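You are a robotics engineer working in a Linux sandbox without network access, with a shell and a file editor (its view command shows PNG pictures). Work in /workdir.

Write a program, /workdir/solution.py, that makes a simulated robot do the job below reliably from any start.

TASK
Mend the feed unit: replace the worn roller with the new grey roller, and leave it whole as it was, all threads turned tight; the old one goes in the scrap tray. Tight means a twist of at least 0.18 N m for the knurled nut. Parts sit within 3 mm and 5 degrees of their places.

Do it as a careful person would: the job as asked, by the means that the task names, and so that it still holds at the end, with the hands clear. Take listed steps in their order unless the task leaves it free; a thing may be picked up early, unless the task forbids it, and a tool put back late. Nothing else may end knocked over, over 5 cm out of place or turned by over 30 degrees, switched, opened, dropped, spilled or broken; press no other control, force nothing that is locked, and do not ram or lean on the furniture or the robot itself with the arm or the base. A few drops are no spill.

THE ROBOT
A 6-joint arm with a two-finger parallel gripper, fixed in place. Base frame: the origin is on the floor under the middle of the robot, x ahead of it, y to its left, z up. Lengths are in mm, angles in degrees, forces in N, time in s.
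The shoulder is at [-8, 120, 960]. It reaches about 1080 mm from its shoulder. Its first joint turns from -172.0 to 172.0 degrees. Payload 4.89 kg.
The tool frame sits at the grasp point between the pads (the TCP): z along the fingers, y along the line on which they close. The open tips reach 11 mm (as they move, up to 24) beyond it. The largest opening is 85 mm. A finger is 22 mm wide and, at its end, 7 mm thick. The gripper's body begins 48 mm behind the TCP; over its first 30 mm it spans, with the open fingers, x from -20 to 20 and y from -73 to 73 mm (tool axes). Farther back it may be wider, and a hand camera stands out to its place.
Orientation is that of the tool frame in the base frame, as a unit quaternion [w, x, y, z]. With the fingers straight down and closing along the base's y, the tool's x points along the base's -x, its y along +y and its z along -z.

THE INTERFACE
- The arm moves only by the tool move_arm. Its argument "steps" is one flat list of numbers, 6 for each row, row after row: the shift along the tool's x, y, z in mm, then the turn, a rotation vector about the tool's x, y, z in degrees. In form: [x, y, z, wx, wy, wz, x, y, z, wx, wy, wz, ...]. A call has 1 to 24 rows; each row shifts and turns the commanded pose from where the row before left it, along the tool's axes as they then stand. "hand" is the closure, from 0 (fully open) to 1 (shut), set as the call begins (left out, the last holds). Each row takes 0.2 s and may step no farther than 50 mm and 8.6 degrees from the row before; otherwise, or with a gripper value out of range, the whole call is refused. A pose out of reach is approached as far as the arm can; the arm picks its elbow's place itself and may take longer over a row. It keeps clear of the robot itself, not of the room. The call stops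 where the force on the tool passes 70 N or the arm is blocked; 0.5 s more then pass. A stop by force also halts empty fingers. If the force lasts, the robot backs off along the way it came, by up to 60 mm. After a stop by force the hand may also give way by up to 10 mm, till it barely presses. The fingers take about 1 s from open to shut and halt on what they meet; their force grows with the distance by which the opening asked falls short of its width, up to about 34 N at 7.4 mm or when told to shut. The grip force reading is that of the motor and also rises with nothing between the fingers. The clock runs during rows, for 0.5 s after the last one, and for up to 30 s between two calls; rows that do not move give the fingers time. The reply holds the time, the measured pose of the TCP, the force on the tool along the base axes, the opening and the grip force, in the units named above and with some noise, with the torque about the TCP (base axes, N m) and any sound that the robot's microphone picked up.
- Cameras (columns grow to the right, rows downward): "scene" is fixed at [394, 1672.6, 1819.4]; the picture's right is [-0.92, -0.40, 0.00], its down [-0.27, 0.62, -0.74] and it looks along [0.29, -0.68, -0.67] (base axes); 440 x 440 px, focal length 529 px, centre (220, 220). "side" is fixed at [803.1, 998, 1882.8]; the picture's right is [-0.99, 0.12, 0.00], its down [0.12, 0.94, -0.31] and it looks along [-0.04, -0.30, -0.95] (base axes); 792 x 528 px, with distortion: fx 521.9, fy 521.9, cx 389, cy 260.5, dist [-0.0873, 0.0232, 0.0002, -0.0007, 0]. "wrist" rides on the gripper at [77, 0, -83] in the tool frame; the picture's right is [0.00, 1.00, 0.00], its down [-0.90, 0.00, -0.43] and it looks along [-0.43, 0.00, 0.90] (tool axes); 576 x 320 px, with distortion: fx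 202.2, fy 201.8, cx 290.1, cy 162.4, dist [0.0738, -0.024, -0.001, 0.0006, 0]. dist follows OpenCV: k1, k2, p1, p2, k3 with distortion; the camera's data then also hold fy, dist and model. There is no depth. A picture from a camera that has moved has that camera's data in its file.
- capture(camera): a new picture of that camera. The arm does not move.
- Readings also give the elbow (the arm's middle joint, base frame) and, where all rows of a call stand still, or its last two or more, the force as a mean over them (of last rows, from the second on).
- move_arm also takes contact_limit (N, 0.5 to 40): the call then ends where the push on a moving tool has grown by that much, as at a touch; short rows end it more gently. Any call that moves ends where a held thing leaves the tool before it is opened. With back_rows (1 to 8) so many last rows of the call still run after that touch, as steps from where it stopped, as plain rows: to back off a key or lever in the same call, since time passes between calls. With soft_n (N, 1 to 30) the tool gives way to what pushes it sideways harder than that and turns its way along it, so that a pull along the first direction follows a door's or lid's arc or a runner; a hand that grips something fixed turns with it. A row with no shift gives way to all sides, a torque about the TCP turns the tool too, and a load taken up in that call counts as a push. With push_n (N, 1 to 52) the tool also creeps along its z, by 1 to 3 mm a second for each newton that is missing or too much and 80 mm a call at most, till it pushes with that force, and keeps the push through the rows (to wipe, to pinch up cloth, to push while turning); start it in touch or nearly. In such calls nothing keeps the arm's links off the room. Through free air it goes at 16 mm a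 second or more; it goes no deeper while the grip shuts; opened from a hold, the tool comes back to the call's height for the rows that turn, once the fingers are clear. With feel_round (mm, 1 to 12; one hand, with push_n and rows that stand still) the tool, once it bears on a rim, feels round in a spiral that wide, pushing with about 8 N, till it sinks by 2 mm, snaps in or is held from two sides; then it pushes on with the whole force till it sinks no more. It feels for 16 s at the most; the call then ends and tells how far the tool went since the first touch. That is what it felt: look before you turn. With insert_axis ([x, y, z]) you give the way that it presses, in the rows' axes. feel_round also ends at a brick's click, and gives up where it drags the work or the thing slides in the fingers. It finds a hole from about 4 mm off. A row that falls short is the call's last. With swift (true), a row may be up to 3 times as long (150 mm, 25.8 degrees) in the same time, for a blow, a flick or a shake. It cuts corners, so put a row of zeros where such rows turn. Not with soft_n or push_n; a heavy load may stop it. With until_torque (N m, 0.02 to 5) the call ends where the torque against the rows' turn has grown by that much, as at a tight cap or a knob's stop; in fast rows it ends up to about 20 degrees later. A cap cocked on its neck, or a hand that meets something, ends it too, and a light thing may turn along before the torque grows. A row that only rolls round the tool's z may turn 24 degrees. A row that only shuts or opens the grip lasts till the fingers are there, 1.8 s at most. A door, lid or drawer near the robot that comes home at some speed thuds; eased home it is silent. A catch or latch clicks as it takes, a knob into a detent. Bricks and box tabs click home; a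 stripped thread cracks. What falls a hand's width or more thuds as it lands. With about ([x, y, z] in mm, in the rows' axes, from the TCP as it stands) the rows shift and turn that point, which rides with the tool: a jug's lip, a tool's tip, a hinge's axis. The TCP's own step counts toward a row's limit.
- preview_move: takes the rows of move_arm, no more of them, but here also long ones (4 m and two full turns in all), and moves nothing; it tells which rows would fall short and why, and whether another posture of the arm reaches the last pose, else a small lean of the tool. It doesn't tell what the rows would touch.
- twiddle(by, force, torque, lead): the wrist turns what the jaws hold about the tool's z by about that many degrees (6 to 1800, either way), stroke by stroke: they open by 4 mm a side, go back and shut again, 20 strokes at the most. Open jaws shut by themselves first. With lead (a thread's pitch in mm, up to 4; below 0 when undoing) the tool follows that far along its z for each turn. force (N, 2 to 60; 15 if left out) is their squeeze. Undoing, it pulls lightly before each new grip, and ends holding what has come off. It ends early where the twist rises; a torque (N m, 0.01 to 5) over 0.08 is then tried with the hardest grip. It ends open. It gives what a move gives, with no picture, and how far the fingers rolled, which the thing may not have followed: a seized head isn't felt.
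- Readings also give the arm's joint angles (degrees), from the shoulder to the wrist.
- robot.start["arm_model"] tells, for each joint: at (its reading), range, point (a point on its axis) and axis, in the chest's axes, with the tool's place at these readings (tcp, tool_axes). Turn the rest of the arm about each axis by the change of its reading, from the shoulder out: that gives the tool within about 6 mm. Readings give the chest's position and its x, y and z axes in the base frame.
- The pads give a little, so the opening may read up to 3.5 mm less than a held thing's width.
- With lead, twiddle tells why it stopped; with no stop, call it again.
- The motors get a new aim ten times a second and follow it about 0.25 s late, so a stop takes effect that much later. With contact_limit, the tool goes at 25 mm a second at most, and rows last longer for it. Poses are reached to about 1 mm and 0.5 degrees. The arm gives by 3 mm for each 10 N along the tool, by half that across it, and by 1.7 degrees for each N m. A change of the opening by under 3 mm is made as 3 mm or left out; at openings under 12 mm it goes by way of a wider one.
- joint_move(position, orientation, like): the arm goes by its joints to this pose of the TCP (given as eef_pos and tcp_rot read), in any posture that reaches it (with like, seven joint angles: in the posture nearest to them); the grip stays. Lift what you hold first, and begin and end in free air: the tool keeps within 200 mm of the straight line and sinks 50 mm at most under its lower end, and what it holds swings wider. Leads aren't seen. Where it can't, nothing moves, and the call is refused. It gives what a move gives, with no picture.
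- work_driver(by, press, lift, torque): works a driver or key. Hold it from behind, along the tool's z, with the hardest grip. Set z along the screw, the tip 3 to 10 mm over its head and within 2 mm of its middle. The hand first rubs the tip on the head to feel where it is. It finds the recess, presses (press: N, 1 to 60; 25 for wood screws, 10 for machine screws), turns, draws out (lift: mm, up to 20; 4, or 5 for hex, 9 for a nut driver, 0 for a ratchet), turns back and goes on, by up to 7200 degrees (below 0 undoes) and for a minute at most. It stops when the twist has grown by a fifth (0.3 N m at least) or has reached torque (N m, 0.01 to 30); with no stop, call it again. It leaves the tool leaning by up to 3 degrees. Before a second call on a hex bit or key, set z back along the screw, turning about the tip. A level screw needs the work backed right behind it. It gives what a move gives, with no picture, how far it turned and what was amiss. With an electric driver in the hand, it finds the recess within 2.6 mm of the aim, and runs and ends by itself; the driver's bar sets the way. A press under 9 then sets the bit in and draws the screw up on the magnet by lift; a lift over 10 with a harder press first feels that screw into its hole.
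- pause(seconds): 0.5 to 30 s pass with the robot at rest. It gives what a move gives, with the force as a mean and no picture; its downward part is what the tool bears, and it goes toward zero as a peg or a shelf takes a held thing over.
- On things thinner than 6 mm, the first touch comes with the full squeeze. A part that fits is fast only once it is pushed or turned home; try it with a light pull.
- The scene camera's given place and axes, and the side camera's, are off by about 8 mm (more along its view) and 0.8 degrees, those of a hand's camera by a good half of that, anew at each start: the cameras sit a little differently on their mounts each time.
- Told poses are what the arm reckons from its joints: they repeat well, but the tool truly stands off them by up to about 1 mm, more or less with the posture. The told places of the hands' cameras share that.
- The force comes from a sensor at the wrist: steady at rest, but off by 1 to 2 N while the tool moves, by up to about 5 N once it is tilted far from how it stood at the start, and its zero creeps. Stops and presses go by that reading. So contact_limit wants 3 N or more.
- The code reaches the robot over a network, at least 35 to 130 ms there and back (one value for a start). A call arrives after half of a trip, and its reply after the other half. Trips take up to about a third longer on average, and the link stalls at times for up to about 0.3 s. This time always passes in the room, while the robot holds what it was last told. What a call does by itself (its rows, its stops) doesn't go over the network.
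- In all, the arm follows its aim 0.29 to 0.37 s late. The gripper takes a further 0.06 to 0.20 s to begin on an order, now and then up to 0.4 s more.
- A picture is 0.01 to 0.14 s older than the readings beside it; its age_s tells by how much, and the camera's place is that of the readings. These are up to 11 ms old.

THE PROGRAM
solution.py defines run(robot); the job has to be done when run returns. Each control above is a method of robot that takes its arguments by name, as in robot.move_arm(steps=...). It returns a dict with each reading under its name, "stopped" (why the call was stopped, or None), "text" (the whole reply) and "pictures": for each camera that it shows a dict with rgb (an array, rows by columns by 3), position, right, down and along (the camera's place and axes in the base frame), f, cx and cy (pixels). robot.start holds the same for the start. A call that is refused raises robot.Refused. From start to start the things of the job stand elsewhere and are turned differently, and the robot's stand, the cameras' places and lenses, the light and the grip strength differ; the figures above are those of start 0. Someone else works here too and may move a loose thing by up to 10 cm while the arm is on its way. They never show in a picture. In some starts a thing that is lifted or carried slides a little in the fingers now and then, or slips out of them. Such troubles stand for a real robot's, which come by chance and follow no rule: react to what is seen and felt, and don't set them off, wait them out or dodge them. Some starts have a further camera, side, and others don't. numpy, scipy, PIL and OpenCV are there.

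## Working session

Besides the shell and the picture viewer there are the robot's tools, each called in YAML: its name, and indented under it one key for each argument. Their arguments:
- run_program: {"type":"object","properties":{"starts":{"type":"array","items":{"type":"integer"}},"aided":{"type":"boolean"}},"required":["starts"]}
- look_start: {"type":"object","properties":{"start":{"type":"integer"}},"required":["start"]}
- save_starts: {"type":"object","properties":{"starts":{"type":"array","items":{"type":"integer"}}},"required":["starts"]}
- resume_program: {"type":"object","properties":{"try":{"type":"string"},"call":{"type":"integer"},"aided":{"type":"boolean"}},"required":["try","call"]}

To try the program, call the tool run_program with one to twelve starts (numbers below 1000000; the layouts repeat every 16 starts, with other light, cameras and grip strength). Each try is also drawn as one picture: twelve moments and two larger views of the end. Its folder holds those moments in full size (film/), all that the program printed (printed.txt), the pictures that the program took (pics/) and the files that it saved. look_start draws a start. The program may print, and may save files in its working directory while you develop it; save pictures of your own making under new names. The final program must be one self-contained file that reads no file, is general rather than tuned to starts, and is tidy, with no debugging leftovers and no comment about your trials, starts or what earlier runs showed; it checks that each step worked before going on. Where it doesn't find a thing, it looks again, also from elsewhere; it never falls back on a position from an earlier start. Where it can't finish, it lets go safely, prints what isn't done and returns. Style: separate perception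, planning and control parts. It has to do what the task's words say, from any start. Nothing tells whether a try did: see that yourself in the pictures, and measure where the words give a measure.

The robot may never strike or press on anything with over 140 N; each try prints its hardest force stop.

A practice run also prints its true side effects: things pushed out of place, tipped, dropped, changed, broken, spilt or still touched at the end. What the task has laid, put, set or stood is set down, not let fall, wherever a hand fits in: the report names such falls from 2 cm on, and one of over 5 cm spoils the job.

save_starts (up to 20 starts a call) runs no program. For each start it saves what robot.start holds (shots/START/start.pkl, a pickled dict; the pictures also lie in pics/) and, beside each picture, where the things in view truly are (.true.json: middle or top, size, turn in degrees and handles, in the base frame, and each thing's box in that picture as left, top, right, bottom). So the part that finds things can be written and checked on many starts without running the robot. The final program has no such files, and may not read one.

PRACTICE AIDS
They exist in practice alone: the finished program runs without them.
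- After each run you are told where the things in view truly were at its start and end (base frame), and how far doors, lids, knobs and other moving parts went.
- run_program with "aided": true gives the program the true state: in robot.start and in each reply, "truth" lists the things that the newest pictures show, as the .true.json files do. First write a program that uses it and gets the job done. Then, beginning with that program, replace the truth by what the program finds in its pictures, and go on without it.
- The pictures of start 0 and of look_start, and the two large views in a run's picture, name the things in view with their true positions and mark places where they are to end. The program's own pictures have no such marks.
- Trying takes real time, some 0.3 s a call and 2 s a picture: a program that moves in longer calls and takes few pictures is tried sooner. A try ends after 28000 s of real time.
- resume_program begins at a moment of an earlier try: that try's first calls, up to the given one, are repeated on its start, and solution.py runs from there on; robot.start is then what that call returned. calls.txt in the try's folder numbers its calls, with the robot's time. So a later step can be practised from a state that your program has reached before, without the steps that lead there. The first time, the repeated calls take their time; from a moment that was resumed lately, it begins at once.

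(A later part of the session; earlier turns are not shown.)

```bash
cd /workdir; cat src/g_job.py | sed -n 331,660p
```

```text
            if self.load:
                self.check_load(self.arm.look())
            if self.sight_unit(self.look()):
                return self.scene.unit @ inverse(unit) @ tool
        raise Mishap("the unit keeps moving")

    def reach_for(self, part, lift):
        """Brings the open fingers round a part on the shaft."""
        def plan():
            seat = self.scene.seat(part)
            _, tool, opening = plan_grip(self.terrain(part), part.kind, seat, self.arm.aim, lift,
                                         lambda tool: 10 * side_on(seat, tool) + 300 * tilt_of(tool))
            self.arm.open_to(opening or self.arm.opening)
            return tool, lift

        self.descend(self.hover_over(plan))

    def slide_unit(self, shift):
        """Slides the unit on the bench, holding it low down by its roller."""
        scene, arm = self.scene, self.arm
        roller = scene.worn if scene.worn.fitted else scene.grey
        lift = STUD_TOP + 14 - (roller.kind.seat - roller.kind.height / 2)

        def plan():
            return plan_sliding(self.terrain(roller), roller.kind, scene.seat(roller), shift), lift

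        arm.open_to(roller.kind.width + FINGER_ROOM)
        tool = self.hover_over(plan)
        before = scene.unit
        self.descend(tool)
        self.close_on(roller)
        give = 4.0 * unit_vector(shift)
        arm.feel_to(shifted(arm.aim, shift + give), 3.0, 30.0)
        arm.follow([shifted(arm.aim, -give)], 3.0)
        scene.unit = shifted(scene.unit, (arm.pose - tool)[:3, 3] * [1, 1, 0])
        arm.open_to(roller.kind.width + FINGER_ROOM)
        arm.move([shifted(arm.aim, UP * lift)], 12)
        self.sight_unit(self.look())
        return scene.unit[:3, 3] - before[:3, 3]

    def make_room(self):
        """Slides the unit a little where a nut is out of reach or too near to something."""
        scene = self.scene
        if scene.worn.fitted or scene.grey.fitted:
            terrain = Terrain(self.shape, scene.unit[:3, 3], scene.room[scene.room[:, 2] > scene.bench + 35],
                              scene.loose_bodies())
            shift = plan_unit_shift(terrain, scene.map, scene.unit, self.shift)
            if shift is None:
                raise GiveUp("the feed unit is out of reach")
            if shift.any():
                self.shift += self.slide_unit(shift)

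    def reach_for_nut(self, nut):
        """Brings the open fingers round a nut on its stud, centred on it by feel."""
        def plan():
            place = grip_at(NUT, self.scene.place(nut), 0)[:3, 3]
            _, self.strokes = plan_strokes(self.terrain(nut), place)
            return tool_down(place, self.strokes[0] + 90), 26 - nut.undone

        self.arm.open_to(NUT_OPENING)
        self.descend(self.hover_over(plan))
        self.close_on(nut)
        self.nut_grip = self.arm.aim[:3, 3].copy()
        self.arm.open_to(NUT_OPENING)

    def regrip(self, nut, yaw):
        """Takes a new grip on the nut at this yaw."""
        self.arm.move([tool_down(self.nut_grip, yaw)], 10, 22)
        self.close_on(nut)
        self.nut_grip[:2] = self.arm.aim[:2, 3]

    def stroke(self, nut, angle, press=0.0, **options):
        """Turns the gripped nut clockwise, following its thread. Returns why it was stopped, or None."""
        arm, start = self.arm, self.arm.yaw
        stopped = arm.roll(angle, angle / 360 * THREAD_PITCH + press, **options)
        nut.undone += (arm.yaw - start) / 360 * THREAD_PITCH
        if not stopped:
            self.nut_grip += 0.07 * arm.push
        return stopped

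    def comes_off(self):
        """Pulls lightly at the gripped nut; it goes back down if its thread still holds."""
        start = self.arm.aim
        if self.arm.feel_to(shifted(start, UP * 6), 1.0, 4.0):
            self.arm.follow([start], 5.0)
            return False
        return True

    def unscrew(self, nut):
        arm = self.arm
        self.reach_for_nut(nut)
        low, high = self.strokes
        while nut.undone < 2 * THREAD_LENGTH:
            self.regrip(nut, low)
            if self.stroke(nut, low - high):
                raise Mishap("the nut could not be turned")
            self.nut_grip[2] = arm.aim[2, 3]
            if nut.undone > THREAD_LENGTH + 0.2 and self.comes_off():
                nut.undone = THREAD_LENGTH
                self.take_up(nut, shifted(self.scene.place(nut), UP * 6))
                arm.move([shifted(arm.aim, UP * 12)], 6)
                return
            arm.open_to(NUT_OPENING)
        raise GiveUp("a nut doesn't come off")

    def lift_off(self, part):
        """Draws a part up off the shaft."""
        lift = STUD_TOP + 12 - (part.kind.seat - part.kind.height / 2)
        self.reach_for(part, lift)
        self.close_on(part)
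        self.take_up(part, self.scene.seat(part))
        self.lift(lift)

    def take_off(self, part):
        self.make_room()
        if part.kind is NUT:
            self.unscrew(part)
        else:
            self.lift_off(part)
        if part is not self.scene.worn:
            self.park()

    def scrap(self, part):
        """Stands the part in the middle of the tray."""
        scene = self.scene
        if self.load is not part and not self.fetch(part):
            return
        for _ in range(4):
            place = upright(scene.tray.pose[:3, 3] + UP * (TRAY_FLOOR - TRAY.height / 2 + part.kind.height / 2),
                            yaw_of(scene.tray.pose))
            tool = plan_scrapping(self.terrain(), part.kind, self.held, place, self.arm.aim)
            if tool is None:
                raise GiveUp("the scrap tray is out of reach")
            self.travel(self.shape.drawn_in(shifted(tool, UP * 45)))
            self.check_load(self.arm.look())
            if self.sight(scene.tray) < 8:
                return self.set_down(tool)
        raise Mishap("the tray keeps moving")

    def put_on(self, part):
        """Lowers the held part over its stud or the shaft, till it bears where it should."""
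        scene, arm, kind = self.scene, self.arm, part.kind
        part.undone = THREAD_LENGTH if kind is NUT else 0.0
        peg = (SHAFT_TOP if kind.round and kind is not NUT else STUD_TOP) - (kind.seat - kind.height / 2) - part.undone

        def plan():
            seat = shifted(scene.seat(part), UP * part.undone)
            if kind is not NUT:
                return plan_fitting(self.terrain(), kind, self.held, seat, arm.aim, peg + 20), peg + 20
            _, self.strokes = plan_strokes(self.terrain(), grip_at(NUT, scene.seat(part), 0)[:3, 3])
            return carrying(tool_down(seat[:3, 3], self.strokes[1]), self.held, seat), peg + 18

        tool = self.hover_over(plan)
        tool = carrying(tool, self.held, shifted(scene.seat(part), UP * part.undone))
        arm.move([shifted(tool, UP * (peg + 5))], 8)
        arm.settle(tool)
        arm.feel_to(shifted(tool, -UP * 5), 2.0 if kind is NUT else 4.0)
        caught = kind is not NUT
        if kind is NUT or arm.pose[2, 3] > tool[2, 3] + 3:
            caught |= arm.feel_round(3.0)
            arm.follow([shifted(arm.aim, UP * 2)], 5.0)
            arm.feel_to(shifted(arm.aim, UP * (tool[2, 3] - 5 - arm.aim[2, 3])), 3.0)
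        if not -4 < arm.pose[2, 3] - tool[2, 3] < (3.0 if caught else 1.6):
            arm.feel_to(shifted(tool, UP * (peg + 18)), 5.0, 12.0)
            raise Mishap(f"the {kind.name} didn't go on")
        part.fitted, part.tight = True, False

    def start_thread(self, nut):
        """Gives the held nut its first turn on the stud, pressing lightly."""
        arm, (low, high) = self.arm, self.strokes
        axis, start = (arm.pose @ self.held)[:3, 3] * [1, 1, 0], arm.aim
        arm.follow([upright(axis + UP * (angle / 360 * THREAD_PITCH - 0.7), angle) @ shifted(start, -axis)
                    for angle in np.linspace(0, low - high, 7)], 5.0, 12.0, swift=True)
        nut.undone -= (high - low) / 360 * THREAD_PITCH
        self.nut_grip = axis + (arm.aim - arm.pose)[:3, 3] * [1, 1, 0] + 0.15 * arm.push
        self.load = None
        arm.open_to(NUT_OPENING)

    def fit(self, part):
        self.make_room()
        if not self.fetch(part):
            return
        self.put_on(part)
        if part.kind is NUT:
            self.start_thread(part)
            return self.screw_down(part)
        self.let_go()
        view = self.look()
        self.scene.track_unit([view])
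        if not self.scene.is_seated([view], part):
            part.go_missing(self.scene.seat(part))
            raise Mishap(f"the {part.kind.name} is not seen on its seat")

    def wrench(self, low):
        """Turns the gripped nut in small steps, no farther than to this yaw. Returns whether it came tight."""
        twists = [0.0, 0.0]
        while sorted(twists)[-2] < TIGHT_TWIST and self.arm.yaw > low:
            self.arm.roll(3.0)
            twists.append(self.arm.twist)
        return sorted(twists)[-2] >= TIGHT_TWIST

    def screw_down(self, nut, snug=False):
        """Turns a nut that is on its stud, between the open fingers, till it is tight."""
        arm, (low, high) = self.arm, self.strokes
        self.nut_grip[2] = grip_at(NUT, self.scene.seat(nut), 0)[2, 3] + 0.5
        nut.tight = False
        for _ in range(int(360 * (nut.undone + 4) / THREAD_PITCH / (high - low))):
            self.regrip(nut, high)
            snug = snug or self.stroke(nut, high - low, 0.7 * (nut.undone > THREAD_LENGTH - 0.2),
                                       turn=22.5 if nut.undone > 1.0 else 9.0, until_torque=0.15)
            nut.tight = bool(snug) and self.wrench(low)
            arm.open_to(NUT_OPENING)
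            if nut.tight:
                nut.undone = 0.0
                arm.move([shifted(arm.aim, UP * 26)], 12)
                return
        nut.undone = THREAD_LENGTH
        raise Mishap("the nut doesn't come tight")

    def tighten(self, nut):
        self.reach_for_nut(nut)
        self.screw_down(nut)

    def try_again(self, nut):
        """Makes sure that a nut has stayed tight while the other was tightened."""
        self.reach_for_nut(nut)
        self.screw_down(nut, snug=True)
        self.both_tried = True

    def slide_back(self):
        self.slides_back += 1
        self.shift += self.slide_unit(-self.shift)

    def inspect(self):
        """Looks the finished work over. What isn't seen in its place counts as lost."""
        scene = self.scene
        views = self.look_around(scene.unit[:3, 3], 190)
        if not scene.track_unit(views):
            return self.search_unit_again()
        for nut in scene.nuts:
            if not scene.is_seated(views, nut):
                nut.go_missing(scene.seat(nut))
        views = self.look_around(scene.tray.pose[:3, 3] - UP * TRAY.height / 2, 190, 2)
        for part in (scene.tray, scene.worn):
            if not scene.track(views, part):
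                part.go_missing(part.pose)
        self.inspected = not any(part.lost for part in scene.things)

    def next_step(self):
        """The step that the state of things calls for, followed by its part if it has one; None when all is done."""
        scene = self.scene
        if scene.map is None:
            return self.survey,
        for part in scene.things:
            if part.lost:
                return self.search, part
        if scene.worn.fitted:
            top_down = (*scene.nuts, scene.plate, scene.bush, scene.worn)
            return self.take_off, next(part for part in top_down if part.fitted)
        if not scene.is_scrapped(scene.worn):
            return self.scrap, scene.worn
        for part in (scene.grey, scene.bush, scene.plate, *scene.nuts):
            if not part.fitted:
                return self.fit, part
            if part.kind is NUT and not part.tight:
                return self.tighten, part
        if not self.both_tried:
            return self.try_again, scene.nuts[0]
        if np.linalg.norm(self.shift) > 2.5 and self.slides_back < 2:
            return self.slide_back,
        return None if self.inspected else (self.inspect,)

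    def recover(self):
        """Gets the hand clear and empty after a mishap."""
        arm = self.arm
        if self.load and arm.width_held is None:
            self.load.go_missing(arm.pose @ self.held)
            self.load = None
        if self.load:
            self.park()
        else:
            arm.open_to(arm.opening + 8 * arm.shut)
            arm.feel_to(self.shape.drawn_in(backed_off(arm.aim, 45), 1.0), 5.0, 15.0)

    def work(self):
        """Takes step after step till all is done; after a mishap the hand is first got clear."""
        troubled = False
        for _ in range(MOST_STEPS):
            step = (self.recover,) if troubled else self.next_step()
            if step is None:
                return
            try:
                step[0](*step[1:])
                troubled = False
            except Mishap as mishap:
                print("Trying again:", mishap)
                troubled = True
        raise GiveUp("too much went wrong")

    def leave_off(self):
        """Sets down what is in the fingers, if need be right where the hand is, and gets the hand clear."""
        arm = self.arm
        with suppress(Mishap, GiveUp):
            self.recover()
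        with suppress(Mishap, GiveUp):
            if self.load:
                arm.feel_to(shifted(arm.aim, UP * (self.scene.bench - arm.aim[2, 3])), 4.0, 4.0)
                self.let_go()
        with suppress(Mishap):
            arm.feel_to(self.shape.drawn_in(shifted(arm.aim, UP * 80)), 5.0, 15.0)

    def left_to_do(self):
        scene = self.scene
        jobs = [] if scene.is_scrapped(scene.worn) else ["the worn roller is not in the tray"]
        jobs += [f"a {part.kind.name} is not fitted" for part in scene.parts[1:] if not part.fitted]
        jobs += ["a nut is not tight" for nut in scene.nuts if nut.fitted and not nut.tight and not scene.worn.fitted]
        return list(dict.fromkeys(jobs)) or ["the last checks were not made"]


def run(robot):
    job = Job(robot)
    try:
        job.work()
        print("Done: the grey roller is in, both nuts are tight and the worn roller is in the tray.")
    except GiveUp as reason:
        job.leave_off()
        print(f"Stopped, since {reason}. Not done: {'; '.join(job.left_to_do())}.")
```

```bash
cd /workdir; grep -n '!!\|! ' runs/020_start40/log.txt | cut -c1-200;  grep -v '^ *[0-9]* *[0-9.]* *\(\.\|> travel\)' runs/020_start40/log.txt | sed 's/  */ /g' | cut -c1-170 | grep -n 'plate' | tail -50 | head -30
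```

```text
364: 277  479.3     !! DROP brass bush [635.8 524.9 891.3 y26.6 t0.3] 13 23
367: 279  482.3     ! hover_over Mishap('dropped on purpose')
368: 279  482.3    ! put_on Mishap('dropped on purpose')
369: 279  482.3   ! fit Mishap('dropped on purpose')
420: 307  521.1    !! FORCED DRAG bridge plate
465: 332  562.3     !! DROP bridge plate [760.8 526.2 822.4 y31.6 t0.1] 9 25
468: 334  565.7     ! hover_over Mishap('dropped on purpose')
469: 334  565.7    ! put_on Mishap('dropped on purpose')
470: 334  565.7   ! fit Mishap('dropped on purpose')
693: 462  809.0   ! search GiveUp('the bridge plate was not found')
```

```bash
cd /workdir; sed -n 415,600p runs/020_start40/log.txt | grep -v '> travel' | sed 's/  */ /g' | cut -c1-210 | grep -v "swift" 
```

```text
 307 521.1 = track_unit True [662.0 586.5 780.0 y33.5 t0.0] err [ 0. -0.5 0. ] yaw 34.0 tilt 0 0.51/328 0.51/328 cpu 0.1
 307 521.1 = is_seated brass bush True err [ 0. -0.5 0. ] yaw -25.0 tilt 0 0.64/80 cpu 0.0
 307 521.1 > fit bridge plate
 307 521.1 > make_room 
 307 521.1 > fetch bridge plate
 307 521.1 !! FORCED DRAG bridge plate
 307 521.1 > pick bridge plate
 307 521.1 = plan_grip 0 [794.4 466.7 805.6 y-149.9 t0.0] 36.0 cpu 0.0
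 307 521.1 > drag bridge plate
 309 525.8 . 1 {'hand': 1.0} [794.3, 466.4, 842.7] y-0 t0.3 F [-0.1, 0.0, 0.3] Mz 0.0 o 0.0 
 310 529.0 . 13 {'contact_limit': 4.0} [794.5, 466.7, 813.1] y-0 t0.3 F [1.0, 0.1, 1.2] Mz 0.01 o 0.0 S 13: contact; the commanded pose now lies on the row's line
 311 530.1 . 2 {'push_n': 8} [794.4, 466.7, 813.0] y-0 t0.1 F [-0.7, -0.5, 8.2] Mz -0.01 o 0.0 
 312 533.2 . 12 {'push_n': 8, 'contact_limit': 15.0} [812.4, 496.0, 812.9] y-0 t0.1 F [-1.2, -2.8, 7.0] Mz -0.02 o 0.0 
 313 534.8 > search bridge plate
 313 534.8 > look_around 
 315 540.0 . 1 {'hand': 0.0} [781.8, 478.9, 995.8] y-115 t0.1 F [0.5, 0.1, -0.2] Mz -0.01 o 85.1 
 320 545.5 = track_unit True [662.1 586.5 780.0 y33.7 t0.0] err [ 0.1 -0.5 0. ] yaw 34.0 tilt 0 0.57/965 0.57/965 cpu 0.3
 320 545.5 = is_seated bridge plate False err [-149.9 90.5 85.5] yaw 30.0 tilt 0 0.07/569 cpu 0.0
 320 545.5 = candidates bridge plate [('0.78', '[812.0 495.4 784.5 y30.2 t0.0]', 'err [ 0. -0.6 0.5] yaw 30.0 tilt 0'), ('0.43', '[857.0 521.6 784.5 y30.2 t0.0]', 'err [45. 25.6 0.5] yaw 30.0 tilt 0'), ('0.33',
 320 545.5 > fit bridge plate
 320 545.5 > make_room 
 320 545.5 > fetch bridge plate
 320 545.5 > pick bridge plate
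 320 545.5 = plan_grip 3 [812.0 495.4 805.6 y-149.8 t0.0] 36.0 cpu 0.0
 321 548.9 . 1 {'hand': 0.58} [781.9, 478.4, 995.7] y165 t0.1 F [0.0, -0.2, 0.8] Mz -0.02 o 35.9 
 323 552.1 = track bridge plate True [812.3 495.8 784.5 y30.2 t0.0] err [ 0.3 -0.2 0.5] yaw 30.0 tilt 0 0.82/234 0.82/234 cpu 0.0
 324 553.2 > descend 
 325 554.8 . 4 {'contact_limit': 5.0} [811.7, 496.8, 802.9] y31 t0.1 F [-0.5, -1.4, 3.5] Mz 0.01 o 35.9 
 326 555.7 . 1 [811.7, 496.7, 802.8] y31 t0.0 F [-1.1, 0.8, 4.4] Mz 0.01 o 35.9 
 327 556.6 . 1 [812.3, 496.0, 802.7] y31 t0.0 F [-1.1, 1.5, 4.4] Mz 0.01 o 35.9 
 328 556.6 = track bridge plate True [812.2 496.1 784.5 y30.2 t0.0] err [0.2 0.1 0.5] yaw 30.0 tilt 0 0.59/260 0.59/260 cpu 0.0
 329 558.4 . 1 {'hand': 1.0} [813.0, 494.6, 803.9] y31 t0.1 F [0.4, -0.3, 4.5] Mz -0.03 o 23.9 
 330 558.4 = grip bridge plate was [-0.0 0.0 19.4 y180.0 t0.1] now [-0.1 0.1 19.4 y-179.9 t0.1] err [ 0.1 -0.3 -0.5] yaw 31.0 tilt 0 0.62/219
 330 558.4 > lift 
 331 560.5 . 7 {'contact_limit': 9.0} [813.8, 494.8, 826.2] y31 t0.1 F [0.2, -0.2, -1.6] Mz -0.01 o 23.9 
 331 560.5 > put_on bridge plate
 331 560.5 > hover_over 
 332 562.3 !! DROP bridge plate [760.8 526.2 822.4 y31.6 t0.1] 9 25
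 333 564.2 . 6 {'hand': 0.61} [727.9, 545.6, 847.6] y32 t0.3 F [0.2, 0.1, 0.1] Mz -0.01 o 33.6 
 334 565.7 . 1 {'hand': 1.0} [728.0, 545.5, 847.5] y32 t0.2 F [0.3, 0.1, -0.2] Mz -0.02 o 0.0 
 334 565.7 ! hover_over Mishap('dropped on purpose')
 334 565.7 ! put_on Mishap('dropped on purpose')
 334 565.7 ! fit Mishap('dropped on purpose')
 334 565.7 > recover 
 335 566.8 . 1 {'hand': 0.91} [728.0, 545.5, 847.5] y32 t0.3 F [0.2, 0.2, -0.3] Mz -0.02 o 8.0 
 336 569.3 . 9 {'contact_limit': 15.0} [728.2, 545.9, 892.2] y32 t0.3 F [0.3, 0.0, 0.2] Mz -0.01 o 8.0 
 336 569.3 > search bridge plate
 336 569.3 > look_around 
 338 574.1 . 1 {'hand': 0.0} [728.7, 544.7, 995.8] y170 t0.3 F [0.5, 0.4, 0.8] Mz 0.0 o 84.7 
 343 579.7 = track_unit True [662.0 586.8 780.0 y33.6 t0.0] err [-0. -0.2 0. ] yaw 34.0 tilt 0 0.62/837 0.61/837 cpu 0.3
 343 579.7 = is_seated bridge plate False err [-98. 60.8 77.5] yaw 32.0 tilt 90 0.16/501 cpu 0.0
 343 579.7 = candidates bridge plate [('0.62', '[759.8 525.1 792.0 y32.5 t90.0]', 'err [-0.2 -0.9 0. ] yaw 32.0 tilt 90'), ('0.30', '[688.1 560.8 814.0 y34.3 t90.0]', 'err [-71.9 34.8 22. ] yaw 32.0 tilt 90')] 
 343 579.7 > fit bridge plate
 343 579.7 > make_room 
 343 579.7 > fetch bridge plate
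 343 579.7 > pick bridge plate
 343 579.7 = plan_grip inf None None cpu 0.0
 343 579.7 > drag bridge plate
 345 587.8 . 1 {'hand': 1.0} [760.9, 524.2, 854.0] y80 t0.1 F [0.2, 0.3, 0.4] Mz 0.0 o 0.0 
 346 590.7 . 13 {'contact_limit': 4.0} [760.8, 524.3, 828.0] y80 t0.1 F [0.7, -0.3, 0.7] Mz 0.01 o 0.0 S 12: contact; the commanded pose now lies on the row's line
 347 591.8 . 2 {'push_n': 8} [760.8, 524.3, 828.0] y80 t0.2 F [-1.0, -1.2, 8.9] Mz 0.01 o 0.0 
 348 594.9 . 12 {'push_n': 8, 'contact_limit': 15.0} [744.3, 553.6, 827.8] y80 t0.2 F [1.8, -3.5, 8.2] Mz 0.0 o 0.0 
 349 596.4 > search bridge plate
 349 596.4 > look_around 
 351 601.0 . 1 {'hand': 0.0} [731.2, 548.1, 995.3] y170 t0.4 F [0.8, 0.2, 1.0] Mz -0.01 o 84.7 
 356 606.6 = track_unit True [662.0 586.6 780.0 y33.6 t0.0] err [ 0. -0.4 0. ] yaw 34.0 tilt 0 0.61/834 0.61/834 cpu 0.3
 356 606.6 = is_seated bridge plate False err [-81. 31.6 77.5] yaw 34.0 tilt 90 0.16/501 cpu 0.0
 356 606.6 = candidates bridge plate [('0.67', '[743.4 554.1 792.0 y34.4 t90.0]', 'err [ 0.4 -0.9 0. ] yaw 34.0 tilt 90')] cpu 1.2
 356 606.6 > fit bridge plate
 356 606.6 > make_room 
 356 606.6 > fetch bridge plate
 356 606.6 > pick bridge plate
 356 606.6 = plan_grip inf None None cpu 0.0
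 356 606.6 > drag bridge plate
 358 614.6 . 1 {'hand': 1.0} [741.8, 554.8, 853.0] y80 t0.3 F [0.7, -0.8, 1.0] Mz 0.0 o 0.0 
 359 617.4 . 13 {'contact_limit': 4.0} [742.1, 554.7, 827.8] y80 t0.3 F [0.9, 0.4, 1.4] Mz 0.0 o 0.0 S 12: contact; the commanded pose now lies on the row's line
 360 618.5 . 2 {'push_n': 8} [742.0, 554.7, 827.7] y80 t0.2 F [-0.6, -0.7, 7.5] Mz 0.02 o 0.0 
 361 621.6 . 12 {'push_n': 8, 'contact_limit': 15.0} [760.3, 525.5, 827.8] y80 t0.1 F [-0.7, 1.9, 7.9] Mz -0.01 o 0.0 
 362 623.1 > search bridge plate
 362 623.1 > look_around 
 364 627.8 . 1 {'hand': 0.0} [753.5, 518.5, 995.5] y168 t0.4 F [0.9, -0.4, 0.1] Mz -0.01 o 85.1 
 369 633.4 = track_unit True [662.2 586.8 780.0 y33.6 t0.0] err [ 0.2 -0.2 0. ] yaw 34.0 tilt 0 0.58/939 0.58/939 cpu 0.4
 369 633.4 = is_seated bridge plate False err [-98.8 60.8 77.5] yaw 31.0 tilt 90 0.14/565 cpu 0.0
 369 633.4 = candidates bridge plate [('0.69', '[761.5 525.6 792.0 y30.6 t90.0]', 'err [ 0.5 -0.4 0. ] yaw 31.0 tilt 90'), ('0.32', '[976.6 623.1 792.0 y27.7 t90.0]', 'err [215.6 97.1 0. ] yaw 31.0 tilt 90')] c
 369 633.4 > fit bridge plate
 369 633.4 > make_room 
 369 633.4 > fetch bridge plate
 369 633.4 > pick bridge plate
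 369 633.4 = plan_grip inf None None cpu 0.0
 369 633.4 > drag bridge plate
 371 641.3 . 1 {'hand': 1.0} [760.7, 525.1, 853.5] y80 t0.3 F [0.3, -0.3, 0.2] Mz -0.01 o 0.0 
 372 644.1 . 13 {'contact_limit': 4.0} [761.1, 525.1, 828.0] y80 t0.3 F [0.2, 0.0, 0.9] Mz 0.02 o 0.0 S 11: contact; the commanded pose now lies on the row's line
 373 645.2 . 2 {'push_n': 8} [761.0, 525.0, 827.9] y80 t0.2 F [-2.1, -1.1, 9.1] Mz 0.03 o 0.0 
 374 648.3 . 12 {'push_n': 8, 'contact_limit': 15.0} [744.3, 554.5, 827.9] y80 t0.5 F [1.8, -3.0, 8.5] Mz 0.01 o 0.0 
 375 649.8 > search bridge plate
 375 649.8 > look_around 
 377 654.4 . 1 {'hand': 0.0} [731.8, 546.7, 995.2] y170 t0.5 F [0.4, -0.1, 0.7] Mz -0.02 o 85.1 
 382 660.0 = track_unit True [662.1 586.7 780.0 y33.6 t0.0] err [ 0.1 -0.3 0. ] yaw 34.0 tilt 0 0.59/834 0.59/834 cpu 0.3
 382 660.0 = is_seated bridge plate False err [-82.9 31.7 77.5] yaw 33.0 tilt 90 0.16/502 cpu 0.0
 382 660.0 = candidates bridge plate [('0.66', '[744.8 554.9 792.0 y33.1 t90.0]', 'err [-0.2 -0.1 0. ] yaw 33.0 tilt 90'), ('0.34', '[978.7 617.2 792.0 y22.0 t90.0]', 'err [233.7 62.2 0. ] yaw 33.0 tilt 90')] c
 382 660.0 > fit bridge plate
 382 660.0 > make_room 
 382 660.0 > fetch bridge plate
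 382 660.0 > pick bridge plate
 382 660.0 = plan_grip inf None None cpu 0.0
 382 660.0 > drag bridge plate
 384 668.2 . 1 {'hand': 1.0} [743.9, 556.2, 853.5] y80 t0.6 F [0.5, -0.1, 0.6] Mz -0.01 o 0.0 
 385 671.0 . 13 {'contact_limit': 4.0} [743.6, 556.0, 827.9] y80 t0.6 F [0.7, -0.1, 1.9] Mz 0.0 o 0.0 S 11: contact; the commanded pose now lies on the row's line
 386 672.1 . 2 {'push_n': 8} [743.2, 555.7, 827.8] y80 t0.5 F [-0.6, -0.4, 6.9] Mz 0.0 o 0.0 
 387 675.2 . 12 {'push_n': 8, 'contact_limit': 15.0} [760.6, 526.5, 828.0] y80 t0.7 F [-1.0, 2.2, 7.5] Mz 0.01 o 0.0 
 388 676.7 > search bridge plate
 388 676.7 > look_around 
 390 681.3 . 1 {'hand': 0.0} [753.9, 518.1, 995.4] y168 t0.3 F [0.3, -0.3, 0.6] Mz -0.03 o 85.1 
 395 687.0 = track_unit True [662.3 586.8 780.0 y33.7 t0.0] err [ 0.3 -0.2 0. ] yaw 34.0 tilt 0 0.59/942 0.58/942 cpu 0.3
 395 687.0 = is_seated bridge plate False err [-98.7 59.8 77.5] yaw 33.0 tilt 90 0.14/568 cpu 0.0
 395 687.0 = candidates bridge plate [('0.70', '[761.5 526.0 792.0 y32.9 t90.0]', 'err [ 0.5 -1. 0. ] yaw 33.0 tilt 90'), ('0.32', '[980.4 625.1 792.0 y27.7 t90.0]', 'err [219.4 98.1 0. ] yaw 33.0 tilt 90')] cp
 395 687.0 > fit bridge plate
 395 687.0 > make_room 
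 395 687.0 > fetch bridge plate
 395 687.0 > pick bridge plate
 395 687.0 = plan_grip inf None None cpu 0.0
 395 687.0 > drag bridge plate
 397 695.0 . 1 {'hand': 1.0} [761.9, 524.6, 853.5] y80 t0.3 F [0.0, -0.4, 0.5] Mz -0.01 o 0.0 
 398 697.8 . 13 {'contact_limit': 4.0} [762.1, 524.3, 828.0] y80 t0.3 F [1.0, 0.2, 1.5] Mz -0.01 o 0.0 S 11: contact; the commanded pose now lies on the row's line
 399 698.8 . 2 {'push_n': 8} [762.1, 524.3, 827.9] y80 t0.3 F [-0.4, -0.9, 6.4] Mz -0.02 o 0.0 
 400 702.1 . 12 {'push_n': 8, 'contact_limit': 15.0} [745.3, 554.8, 827.8] y80 t0.5 F [1.4, -2.3, 8.3] Mz 0.01 o 0.0 
 401 703.6 > search bridge plate
 401 703.6 > look_around 
```

```bash
cd /workdir; cat src/e_plan.py
```

```text
# ======================================================================================
# Planning
# ======================================================================================

POINTING_DOWN = np.diag([-1.0, 1.0, -1.0])
TIP_GAP = 2.0          # the fingertips stay this far above a part's underside
FINGER_ROOM = 12.0     # the jaws open this much wider than a part, or half as much in a narrow place
STEEPEST_LEAN = 45.0
FARTHEST_SHIFT = 46.0  # the unit is slid no farther than this from its place
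LINK_UNDERSIDE = 46 * np.vstack([ring(np.cos(dip), -np.sin(dip), count=8) for dip in np.radians([0, 40, 75])])


def tool_down(position, yaw, lean=0.0):
    """The tool pointing down; at yaw 0 its camera is on the -x side. It leans about its closing line."""
    return frame(position, rotation(UP * yaw) @ POINTING_DOWN @ rotation([0, lean, 0]))


def backed_off(tool, length):
    return shifted(tool, -length * tool[:3, 2])


class ArmShape:
    """What the arm can reach and where its links are, from its model."""

    def __init__(self, start):
        model = start["arm_model"]
        chest = frame(start["chest position"], np.array(start["chest axes"]).T)
        points, axes = transform(chest, model["point"]), np.array(model["axis"]) @ chest[:3, :3].T
        links = np.diff(points[[1, 3, 4]], axis=0)
        self.origin = points[0]
        self.upper_arm, self.forearm = np.linalg.norm(np.cross(links, axes[1]), axis=1)
        self.span = self.upper_arm + self.forearm
        self.side = (points[5] - points[0]) @ axes[1]
        self.wrist = abs((points[6] - points[5]) @ axes[5])
        self.hand = (transform(chest, model["tcp"]) - points[5]) @ axes[6]
        self.roll_limit = min(np.abs(model["range"][6])) - 8

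    def azimuth(self, point):
        return bearing(point - self.origin)

    def radius(self, point):
        return float(np.linalg.norm((point - self.origin)[:2]))

    def polar(self, azimuth, radius, z):
        return np.append((self.origin + radius * heading(azimuth))[:2], z)

    def posture(self, tool):
        """The first joint's angle, the wrist's roll, the length left to stretch, and the wrist's last two joints."""
        x, z = tool[:3, 0], tool[:3, 2]
        centre = tool[:3, 3] - self.hand * z
        swing = self.azimuth(centre) - np.degrees(np.arcsin(self.side / max(self.radius(centre), self.side)))
        inward = unit_vector(np.cross(heading(swing + 90), z))
        corner = centre + self.wrist * inward
        roll = np.degrees(np.arctan2(np.cross(inward, x) @ z, inward @ x))
        stretch = np.hypot((corner - self.origin) @ heading(swing), corner[2] - self.origin[2])
        return swing, roll, self.span - stretch, (centre, corner)

    def link_points(self, tool):
        """Points on the underside of the wrist and of the forearm, with the elbow up."""
        swing, _, left, (centre, corner) = self.posture(tool)
        aside, stretch = heading(swing + 90), self.span - max(left, 1e-3)
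        end = corner - self.side * aside
        bend = np.arccos((self.forearm ** 2 + stretch ** 2 - self.upper_arm ** 2) / (2 * self.forearm * stretch))
        elbow = end + self.forearm * rotation(aside * np.degrees(bend)) @ unit_vector(self.origin - end)
        links = [(centre + 70 * tool[:3, 2], centre, 3), (1.2 * centre - 0.2 * corner, corner, 5),
                 (corner, end - 30 * aside, 6), (end, elbow, 12)]
        return (np.vstack([np.linspace(*link) for link in links])[:, None] + LINK_UNDERSIDE).reshape(-1, 3)

    def reaches(self, tool, spare=5.0):
        _, roll, left, _ = self.posture(tool)
        return left >= spare and abs(roll) <= self.roll_limit

    def drawn_in(self, tool, spare=5.0):
        """The pose, moved toward the robot as far as is needed to reach it."""
        for _ in range(20):
            missing = spare - self.posture(tool)[2]
            if missing <= 0:
                break
            tool = shifted(tool, -(missing + 0.2) * heading(self.azimuth(tool[:3, 3])))
        return tool

    def split(self, tool):
        """The tool's yaw, counted the way the wrist winds, and the rotation vector of its lean."""
        axis = np.cross(-UP, tool[:3, 2])
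        lean = unit_vector(axis) * np.degrees(np.arctan2(np.linalg.norm(axis), -tool[2, 2]))
        swing, roll, _, _ = self.posture(tool)
        yaw = bearing(-rotation(-lean) @ tool[:3, 0])
        return swing - roll + wrap(yaw - swing + roll), lean

    def blend(self, start, goal, shares):
        """Poses between two, turning the way that the wrist can."""
        (yaw0, lean0), (yaw1, lean1) = self.split(start), self.split(goal)
        return [frame(start[:3, 3] + share * (goal[:3, 3] - start[:3, 3]),
                      rotation(lean0 + share * (lean1 - lean0)) @ rotation(UP * (yaw0 + share * (yaw1 - yaw0)))
                      @ POINTING_DOWN) for share in shares]

    def turn_between(self, start, goal):
        (yaw0, lean0), (yaw1, lean1) = self.split(start), self.split(goal)
        return abs(yaw1 - yaw0) + np.linalg.norm(lean1 - lean0)


def box_points(x, y, z, spacing):
    """Points on the surface of a box, given its three (low, high) ranges."""
    steps = [np.linspace(low, high, int(np.ceil((high - low) / spacing)) + 1) for low, high in (x, y, z)]
    points = np.stack(np.meshgrid(*steps, indexing="ij"), -1)
    surface = np.ones(points.shape[:3], bool)
    surface[1:-1, 1:-1, 1:-1] = False
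    return points[surface]


def hand_points(opening):
    """Points on the gripper and its camera, in the tool frame."""
    half, tip = opening / 2, finger_reach(opening)
    finger = np.vstack([box_points((-11, 11), (half, half + 8), (tip - 10, tip), 4),
                        box_points((-11, 11), (half, half + 13), (tip - 40, tip - 10), 6),
                        box_points((-18, 18), (half, half + 29), (-45, tip - 40), 8),
                        box_points((-20, 20), (0, 59 + opening / 6), (-85, -48), 8)])
    return np.vstack([finger, finger * [1, -1, 1], box_points((-38, 38), (-38, 38), (-130, -85), 10),
                      box_points((38, 98), (-18, 18), (-120, -85), 8),
                      box_points((-60, -38), (-25, 25), (-120, -82), 8)])


class Terrain:
    """The heights of everything on the bench, grown sideways by each of several margins."""
    MARGINS = (2, 6, 12, 20)
    PENALTIES = (300, 30, 8, 2)

    def __init__(self, shape, centre, tops, bodies):
        self.shape, self.bench, self.grid = shape, centre[2], Grid(centre, 560, 2.0)
        heights = np.full(self.grid.xy.shape[:2], self.bench, np.float32)
        index = self.grid.index(tops)
        np.maximum.at(heights, (index[:, 1], index[:, 0]), tops[:, 2] + 4)
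        heights = cv2.dilate(heights, np.ones((3, 3), np.uint8))
        for points in bodies:
            cover = np.zeros_like(heights)
            cv2.fillConvexPoly(cover, cv2.convexHull(self.grid.index(points)), float(points[:, 2].max()))
            heights = np.maximum(heights, cover)
        self.layers = [cv2.dilate(heights, cv2.getStructuringElement(cv2.MORPH_ELLIPSE, (margin + 1,) * 2))
                       for margin in self.MARGINS]

    def depths(self, points):
        """For each margin and each of these points in the base frame, how deep it lies in the terrain."""
        index = self.grid.index(points)
        return np.array([layer[index[:, 1], index[:, 0]] for layer in self.layers]) - points[:, 2]

    def overlaps(self, tool, points):
        """The same for points of the hand, given in the tool frame, and for those of the arm."""
        return self.depths(np.vstack([transform(tool, points), self.shape.link_points(tool)]))

    def admits(self, *tools, spare=3.0):
        """Whether the arm reaches all these poses with its links in free air; it can't feel with them."""
        return (all(self.shape.reaches(tool, spare) for tool in tools)
                and all(self.depths(self.shape.link_points(tool))[2].max() < 0 for tool in tools))

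    def penalty(self, depths):
        hits = np.sum(depths > 0, 1)
        return float(np.dot(self.PENALTIES, (hits > 0) + hits / 100))

    def cost(self, tool, points):
        return self.penalty(self.overlaps(tool, points))


def plan_route(terrain, start, goal, points, layer, headroom):
    """Poses along the straight way from start to goal, as low as the terrain lets the points pass."""
    shape = terrain.shape
    length = gap(start, goal) + 1.3 * shape.turn_between(start, goal)
    if length < 8:
        return [goal]
    shares = np.linspace(0, 1, int(length / 8) + 2)
    poses = shape.blend(start, goal, shares)
    run = shares * length
    free_at_ends = [np.sum(terrain.overlaps(end, points).max(1) <= 0) - 1 for end in (start, goal)]
    layers = np.minimum(layer, np.minimum(free_at_ends[0] + run // 16, free_at_ends[1] + (length - run) // 16))
    heights = np.full(len(poses), min(start[2, 3], goal[2, 3]))
    heights[[0, -1]] = start[2, 3], goal[2, 3]
    for _ in range(2):
        for index, (pose, margin) in enumerate(zip(poses, layers.astype(int))):
            if margin >= 0:
                needed = pose[2, 3] + terrain.overlaps(pose, points)[margin].max() + headroom
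                heights[index] = max(heights[index], needed)
        heights = np.max(heights - 2.5 * np.abs(run[:, None] - run), 1)
        poses = [shape.drawn_in(shifted(pose, UP * (z - pose[2, 3])), 3.0) for pose, z in zip(poses, heights)]
    return poses + [goal]


def cheapest(options):
    """The choice of the lowest cost among (cost, choice) pairs, or None."""
    return min(options, key=lambda option: option[0], default=(0, None))[1]


def grip_at(kind, pose, yaw, lean=0.0):
    """The tool pose that takes the part through its middle, as deep as its underside allows."""
    tool = tool_down(pose[:3, 3], yaw, lean)
    under = pose[2, 3] - lowest_point(kind, pose) if kind.round else kind.height / 2
    room = under - TIP_GAP - 11 * abs(tool[2, 0])
    beyond = max(room / -tool[2, 2], 2.0)
    uphill = (beyond * -tool[2, 2] - room) / np.copysign(max(abs(tool[2, 0]), 0.5), tool[2, 0])
    reach = finger_reach(grip_width(kind, inverse(tool) @ pose))
    return shifted(backed_off(tool, reach - beyond), uphill * tool[:3, 0])


def safe_tilt(kind):
    """A part that is let go with less tilt than this comes to stand on its end."""
    return 0.55 * np.degrees(np.arctan2(kind.width - 4, kind.height))


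def tilt_in_hand(kind, held):
    """How far from upright a held part is when the tool points down."""
    return off_upright(kind, frame(axes=POINTING_DOWN) @ held)


def approaches(kind, pose):
    """The (cost, yaw, lean) of the ways to come at a part; those that let it be stood upright cost least."""
    if not kind.round:
        return [(3 * abs(lean), yaw_of(pose) + turn, lean) for turn in (0, 180) for lean in (0, -4, 4, -12, 12)
                if tilt_of(pose) < 60]
    if off_upright(kind, pose) < 8:
        return [(8 * abs(lean) ** 0.8, yaw, side * lean)
                for yaw in range(0, 360, 10) for lean in (0, 5, 10, 18, 30) for side in ((1, -1) if lean else (1,))]
    if off_upright(kind, pose) > 150:
        return [(100 * (lean == 0), yaw, lean)
                for yaw in range(0, 360, 10) for lean in (STEEPEST_LEAN, 0, -STEEPEST_LEAN)]
    ways = []
    for yaw in bearing(pose[:3, 2]) + np.array([0, 180]):
        for lean in np.linspace(-STEEPEST_LEAN, STEEPEST_LEAN, 19):
            left = tilt_in_hand(kind, inverse(tool_down((0, 0, 0), yaw, lean)) @ pose) - STEEPEST_LEAN
            ways.append((0.2 * abs(lean) + 0.6 * max(left, 0) + 100 * (left > safe_tilt(kind)), yaw, lean))
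            if tilt_of(pose) > 80:
                ways.append((0.2 * abs(lean) + 130, yaw + 90, lean))
    return ways


def grip_choices(kind, pose):
    """The (cost, tool pose, opening) of the grips on a part, also off its middle, higher up and with little room."""
    choices = []
    for cost, yaw, lean in approaches(kind, pose):
        tool = grip_at(kind, pose, yaw, lean)
        way, offsets, rate = (heading(yaw), (0, -4, 4), 6) if kind.round else (pose[:3, 0], range(-54, 55, 9), 1.5)
        choices += [(cost + rate * abs(offset) + 2 * rise + 5 * (FINGER_ROOM - room),
                     shifted(tool, offset * way + rise * UP), grip_width(kind, inverse(tool) @ pose) + room)
                    for offset in offsets for room in (FINGER_ROOM, FINGER_ROOM / 2)
                    for rise in (0, 22, 28) if rise == 0 or rise < kind.height - 10]
    return sorted(choices, key=lambda choice: choice[0])


def plan_grip(terrain, kind, pose, now, lift, dislike):
    """The (cost, tool pose, opening) of the best grip on a part from which the hand can rise by `lift`."""
    shape, best, hands = terrain.shape, (np.inf, None, None), {}
    for cost, tool, opening in grip_choices(kind, pose):
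        if cost < best[0] and terrain.admits(tool, shifted(tool, UP * lift), backed_off(tool, lift)):
            if opening not in hands:
                hands[opening] = hand_points(opening)
            cost += terrain.cost(tool, hands[opening]) + 0.02 * shape.turn_between(now, tool) + dislike(tool)
            if cost < best[0] and terrain.overlaps(backed_off(tool, lift), hands[opening])[1].max() < 0:
                best = (cost, tool, opening)
    return best


def plan_drag(terrain, bench, kind, pose):
    """The (cost, tool pose, shift) with which the shut fingers press on a part and draw it into the open."""
    body, points, options = transform(pose, body_points(kind)), hand_points(0), [(np.inf, None, None)]
    body = body[body[:, 2] > pose[2, 3] - 1]
    top = body[np.linalg.norm(body[:, :2] - pose[:2, 3], axis=1) < 16, 2].max(initial=pose[2, 3])
    for shift in (35 * heading(angle) for angle in range(0, 360, 20)):
        cost = sum(terrain.penalty(terrain.depths(body + share * shift)) for share in (0.3, 0.6, 1.0)) / 3
        cost += 5 * max(0, 40 - bench.grid.value(bench.from_edge, body + shift).min())
        if not kind.round and tilt_of(pose) >= 60:
            cost += 10 * abs(shift @ pose[:3, 0])      # what stands on its edge is tipped over
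        for yaw in range(0, 360, 20):
            tools = [tool_down((*(pose[:3, 3] + way)[:2], top + finger_reach(0)), yaw) for way in (0, shift)]
            if terrain.admits(*tools, *(shifted(tool, UP * 30) for tool in tools)):
                options.append((cost + sum(terrain.cost(tool, points) for tool in tools), tools[0], shift))
    return min(options, key=lambda option: option[0])


def like_any(tool, grips):
    """A cost for each of these grips that has the fingers at about the same places as the tool."""
    return 150 * sum(gap(tool, grip) < 12 and abs(tool[:3, 1] @ grip[:3, 1]) > 0.9 for grip in grips)


def plan_strokes(terrain, position):
    """The (cost, (lowest yaw, highest yaw)) of the best strokes with which to turn a nut at this place."""
    shape, points = terrain.shape, hand_points(NUT.width + FINGER_ROOM)
    swing = shape.posture(tool_down(position, 0))[0]
    yaws = swing + np.arange(-165, 166, 15)
    costs = [terrain.cost(tool_down(position, yaw), points) for yaw in yaws]
    options = []
    for count in (12, 10, 8, 6, 4):
        for first in range(len(yaws) - count):
            part = costs[first:first + count + 1]
            cost = max(part) + np.mean(part) + 5 * (12 - count) + 0.003 * abs(yaws[first + count // 2] - swing)
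            options.append((cost, (yaws[first], yaws[first + count])))
    return min(options)


def plan_touch(terrain, tops, now):
    """The tool pose in which the shut fingers touch one of these points, with most room for the hand."""
    points = hand_points(0)
    tools = [tool_down(top + UP * finger_reach(0), yaw) for top in tops for yaw in range(0, 360, 15)]
    return cheapest([(terrain.cost(shifted(tool, UP * 8), points) + 0.01 * terrain.shape.turn_between(now, tool)
                      + 0.02 * terrain.shape.radius(tool[:3, 3]), tool) for tool in tools if terrain.admits(tool)])


def standing_tool(kind, held, position, yaw):
    """The tool pose at this yaw that rests the held part at the position: upright, or as near to that as it can."""
    axis = held[:3, 2] if kind is NUT or held[2, 2] < 0 else -held[:3, 2]
    off = 0.0 if by_its_ends(held) else np.degrees(np.arctan2(axis[0], -axis[2]))
    rest = next(angle for angle in (0, 90, 180) if abs(off) - angle <= STEEPEST_LEAN + safe_tilt(kind))
    lean = np.clip(off - np.sign(off) * rest, -STEEPEST_LEAN, STEEPEST_LEAN)
    tool = tool_down((0, 0, 0), yaw, lean if abs(lean) > 1.5 else 0.0)
    part = tool @ held
    bottom = min(lowest_point(kind, part), transform(tool, hand_points(kind.width))[:, 2].min() - 0.5)
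    return shifted(tool, np.asarray(position) - [part[0, 3], part[1, 3], bottom])


def plan_parking(terrain, bench, kind, held, now, unit, neighbours):
    """The tool pose that stands the held part on a bare spot near the unit, clear of the neighbours' points."""
    shape, points = terrain.shape, hand_points(kind.width + FINGER_ROOM)
    spots = Grid(unit[:3, 3], 360, 12.0).xy.reshape(-1, 2)
    apart = cKDTree(neighbours[:, :2]).query(spots)[0]
    inland = bench.grid.value(bench.from_edge, spots)
    usable = (bench.grid.value(bench.from_clutter, spots) > kind.width / 2 + 8) & (apart > kind.width / 2 + 30)
    costs = (0.04 * np.linalg.norm(spots - unit[:2, 3], axis=1) + 0.02 * np.linalg.norm(spots - now[:2, 3], axis=1)
             + 0.15 * np.maximum(0, 120 - inland) + 0.3 * np.maximum(0, 65 - apart)
             + 0.08 * np.maximum(0, np.linalg.norm(spots - shape.origin[:2], axis=1) - shape.span))
    stances = [(standing_tool(kind, held, (0, 0, terrain.bench), yaw),
                grip_at(kind, upright((0, 0, terrain.bench + kind.height / 2)), yaw)) for yaw in range(0, 360, 15)]
    line = np.outer(np.linspace(-0.5, 0.5, 9), [kind.length - kind.width, 0, 0])
    best = (np.inf, None)
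    for index in sorted(np.flatnonzero(usable & (inland > 45)), key=costs.__getitem__)[:400]:
        for stance in stances:
            if costs[index] >= best[0]:
                return best[1]
            tool, next_grip = (shifted(pose, np.append(spots[index], 0)) for pose in stance)
            footprint = transform(tool @ held, line)
            if (bench.grid.value(bench.from_clutter, footprint).min() > kind.width / 2 + 6
                    and np.linalg.norm(footprint[:, None, :2] - neighbours[:, :2], axis=2).min() > kind.width / 2 + 30
                    and terrain.admits(tool, backed_off(tool, 60), shifted(next_grip, UP * 60), spare=15.0)):
                cost = max(terrain.cost(pose, points) for pose in (tool, next_grip))
                cost += costs[index] + 0.03 * shape.turn_between(now, tool)
                best = min(best, (cost, tool), key=lambda option: option[0])
    return best[1]


def body_points(kind):
    """Points all over a part, in its own frame."""
    ranges = [(-size / 2, size / 2) for size in (kind.length, kind.width, kind.height)]
    return kind.hull if kind.round else box_points(*ranges, 6)


def plan_fitting(terrain, kind, held, seat, now, lift):
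    """The tool pose that brings the held part to its seat, from `lift` above."""
    shape, points = terrain.shape, hand_points(kind.width + FINGER_ROOM)
    options = []
    for turn in range(0, 360, 10) if kind.round else (0, 180):
        tool = seat @ upright((0, 0, 0), turn) @ inverse(held)
        if shape.reaches(tool) and shape.reaches(shifted(tool, UP * lift), 3.0):
            cost = terrain.cost(tool, points) + 0.01 * shape.turn_between(now, tool)
            options.append((cost + (side_on(seat, tool) if kind.round else turn), tool))
    return cheapest(options)


def side_on(unit, tool):
    """A cost that is least where the fingers close across the unit, clear of its pillars."""
    return 10 * abs(tool[:3, 1] @ unit[:3, 0])


def plan_outlooks(terrain, target, height, count):
    """Tool poses at this height over a point, turned as many different ways as there is room for."""
    shape, points = terrain.shape, hand_points(85)
    for rise in range(0, 300, 30):
        position = shape.drawn_in(tool_down(target + UP * (height + rise), 0), 10.0)[:3, 3]
        swing = shape.posture(tool_down(position, 0))[0]
        tools = [tool_down(position, swing + turn) for turn in range(-140, 141, 20)]
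        tools = [tool for tool in tools if terrain.overlaps(tool, points)[-1].max() < -10]
        if len(tools) >= 2 * count:
            return [tools[int(index)] for index in np.linspace(0, len(tools) - 1, count)]
    return []


def plan_unit_shift(terrain, bench, unit, so_far):
    """The shift of the unit, often none, that brings both its nuts within reach and gives room to turn them."""
    shape, base = terrain.shape, transform(unit, box_points((-72, 72), (-42, 42), (2, 2), 8))
    grips = [grip_at(NUT, unit @ seat_offset(NUT, stud), 0) for stud in (-1, 1)]
    shifts = [np.zeros(3)] + [length * heading(angle) for length in range(6, 46, 3) for angle in range(0, 360, 15)]
    best = (np.inf, None)
    for shift in shifts:
        cost, spare = (25 + np.linalg.norm(shift), 8) if shift.any() else (0, 3)
        if (cost < best[0] and (not shift.any() or np.linalg.norm(so_far + shift) < FARTHEST_SHIFT)
                and all(shape.posture(shifted(grip, shift + UP * 28))[2] >= spare for grip in grips)):
            if shift.any():
                cost += max(terrain.penalty(terrain.depths(base + share * shift)) for share in (0.5, 1.0))
                cost += 5 * max(0, 12 - bench.grid.value(bench.from_edge, base + shift).min())
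            if cost < best[0]:
                cost += sum(plan_strokes(terrain, grip[:3, 3] + shift)[0] for grip in grips)
                best = min(best, (cost, shift), key=lambda option: option[0])
    return best[1]


def plan_sliding(terrain, kind, seat, shift):
    """The tool pose that holds a seated roller across the unit while the unit is shifted."""
    tools = [grip_at(kind, seat, yaw_of(seat) + turn) for turn in (0, 180)]
    points = hand_points(kind.width + FINGER_ROOM)
    return cheapest([(terrain.cost(tool, points) + terrain.cost(shifted(tool, shift), points), tool)
                     for tool in tools if terrain.shape.reaches(tool)])


def carrying(tool, held, place):
    """The pose nearest to `tool` that brings the held part upright to the place, and for a long part in line."""
    part = tool @ held
    down = part[:3, 2] * np.sign(part[2, 2])
    axis = np.cross(down, UP)
    axes = rotation(unit_vector(axis) * np.degrees(np.arcsin(np.linalg.norm(axis)))) @ tool[:3, :3]
    return frame(place[:3, 3] - axes @ held[:3, 3], axes)


def follow_part(kind, tool, before, now):
    """A grip that was planned for the part at one pose, carried over to where it is now."""
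    turn = wrap(yaw_of(now) - yaw_of(before)) if not kind.round or tilt_of(now) > 8 else 0.0
    return upright(now[:3, 3], turn) @ shifted(tool, -before[:3, 3])


def filled(body):
    """Points all along a body's level outline."""
    outline = cv2.convexHull(body[:, :2].astype(np.float32))[:, 0].astype(float)
    return spread_along(outline, outline, 8.0)[0]


def plan_scrapping(terrain, kind, held, place, now):
    """The tool pose that stands the held part as near to the place as can be reached."""
    shape, points = terrain.shape, hand_points(kind.width + FINGER_ROOM)
    options = []
    for inward in range(0, 25, 6):
        bottom = place[:3, 3] - inward * heading(shape.azimuth(place[:3, 3])) - UP * kind.height / 2
        for yaw in range(0, 360, 15):
            tool = standing_tool(kind, held, bottom, yaw)
            if terrain.admits(tool, shifted(tool, UP * 45)):
                options.append((terrain.cost(tool, points) + 0.03 * shape.turn_between(now, tool) + inward, tool))
    return cheapest(options)
```

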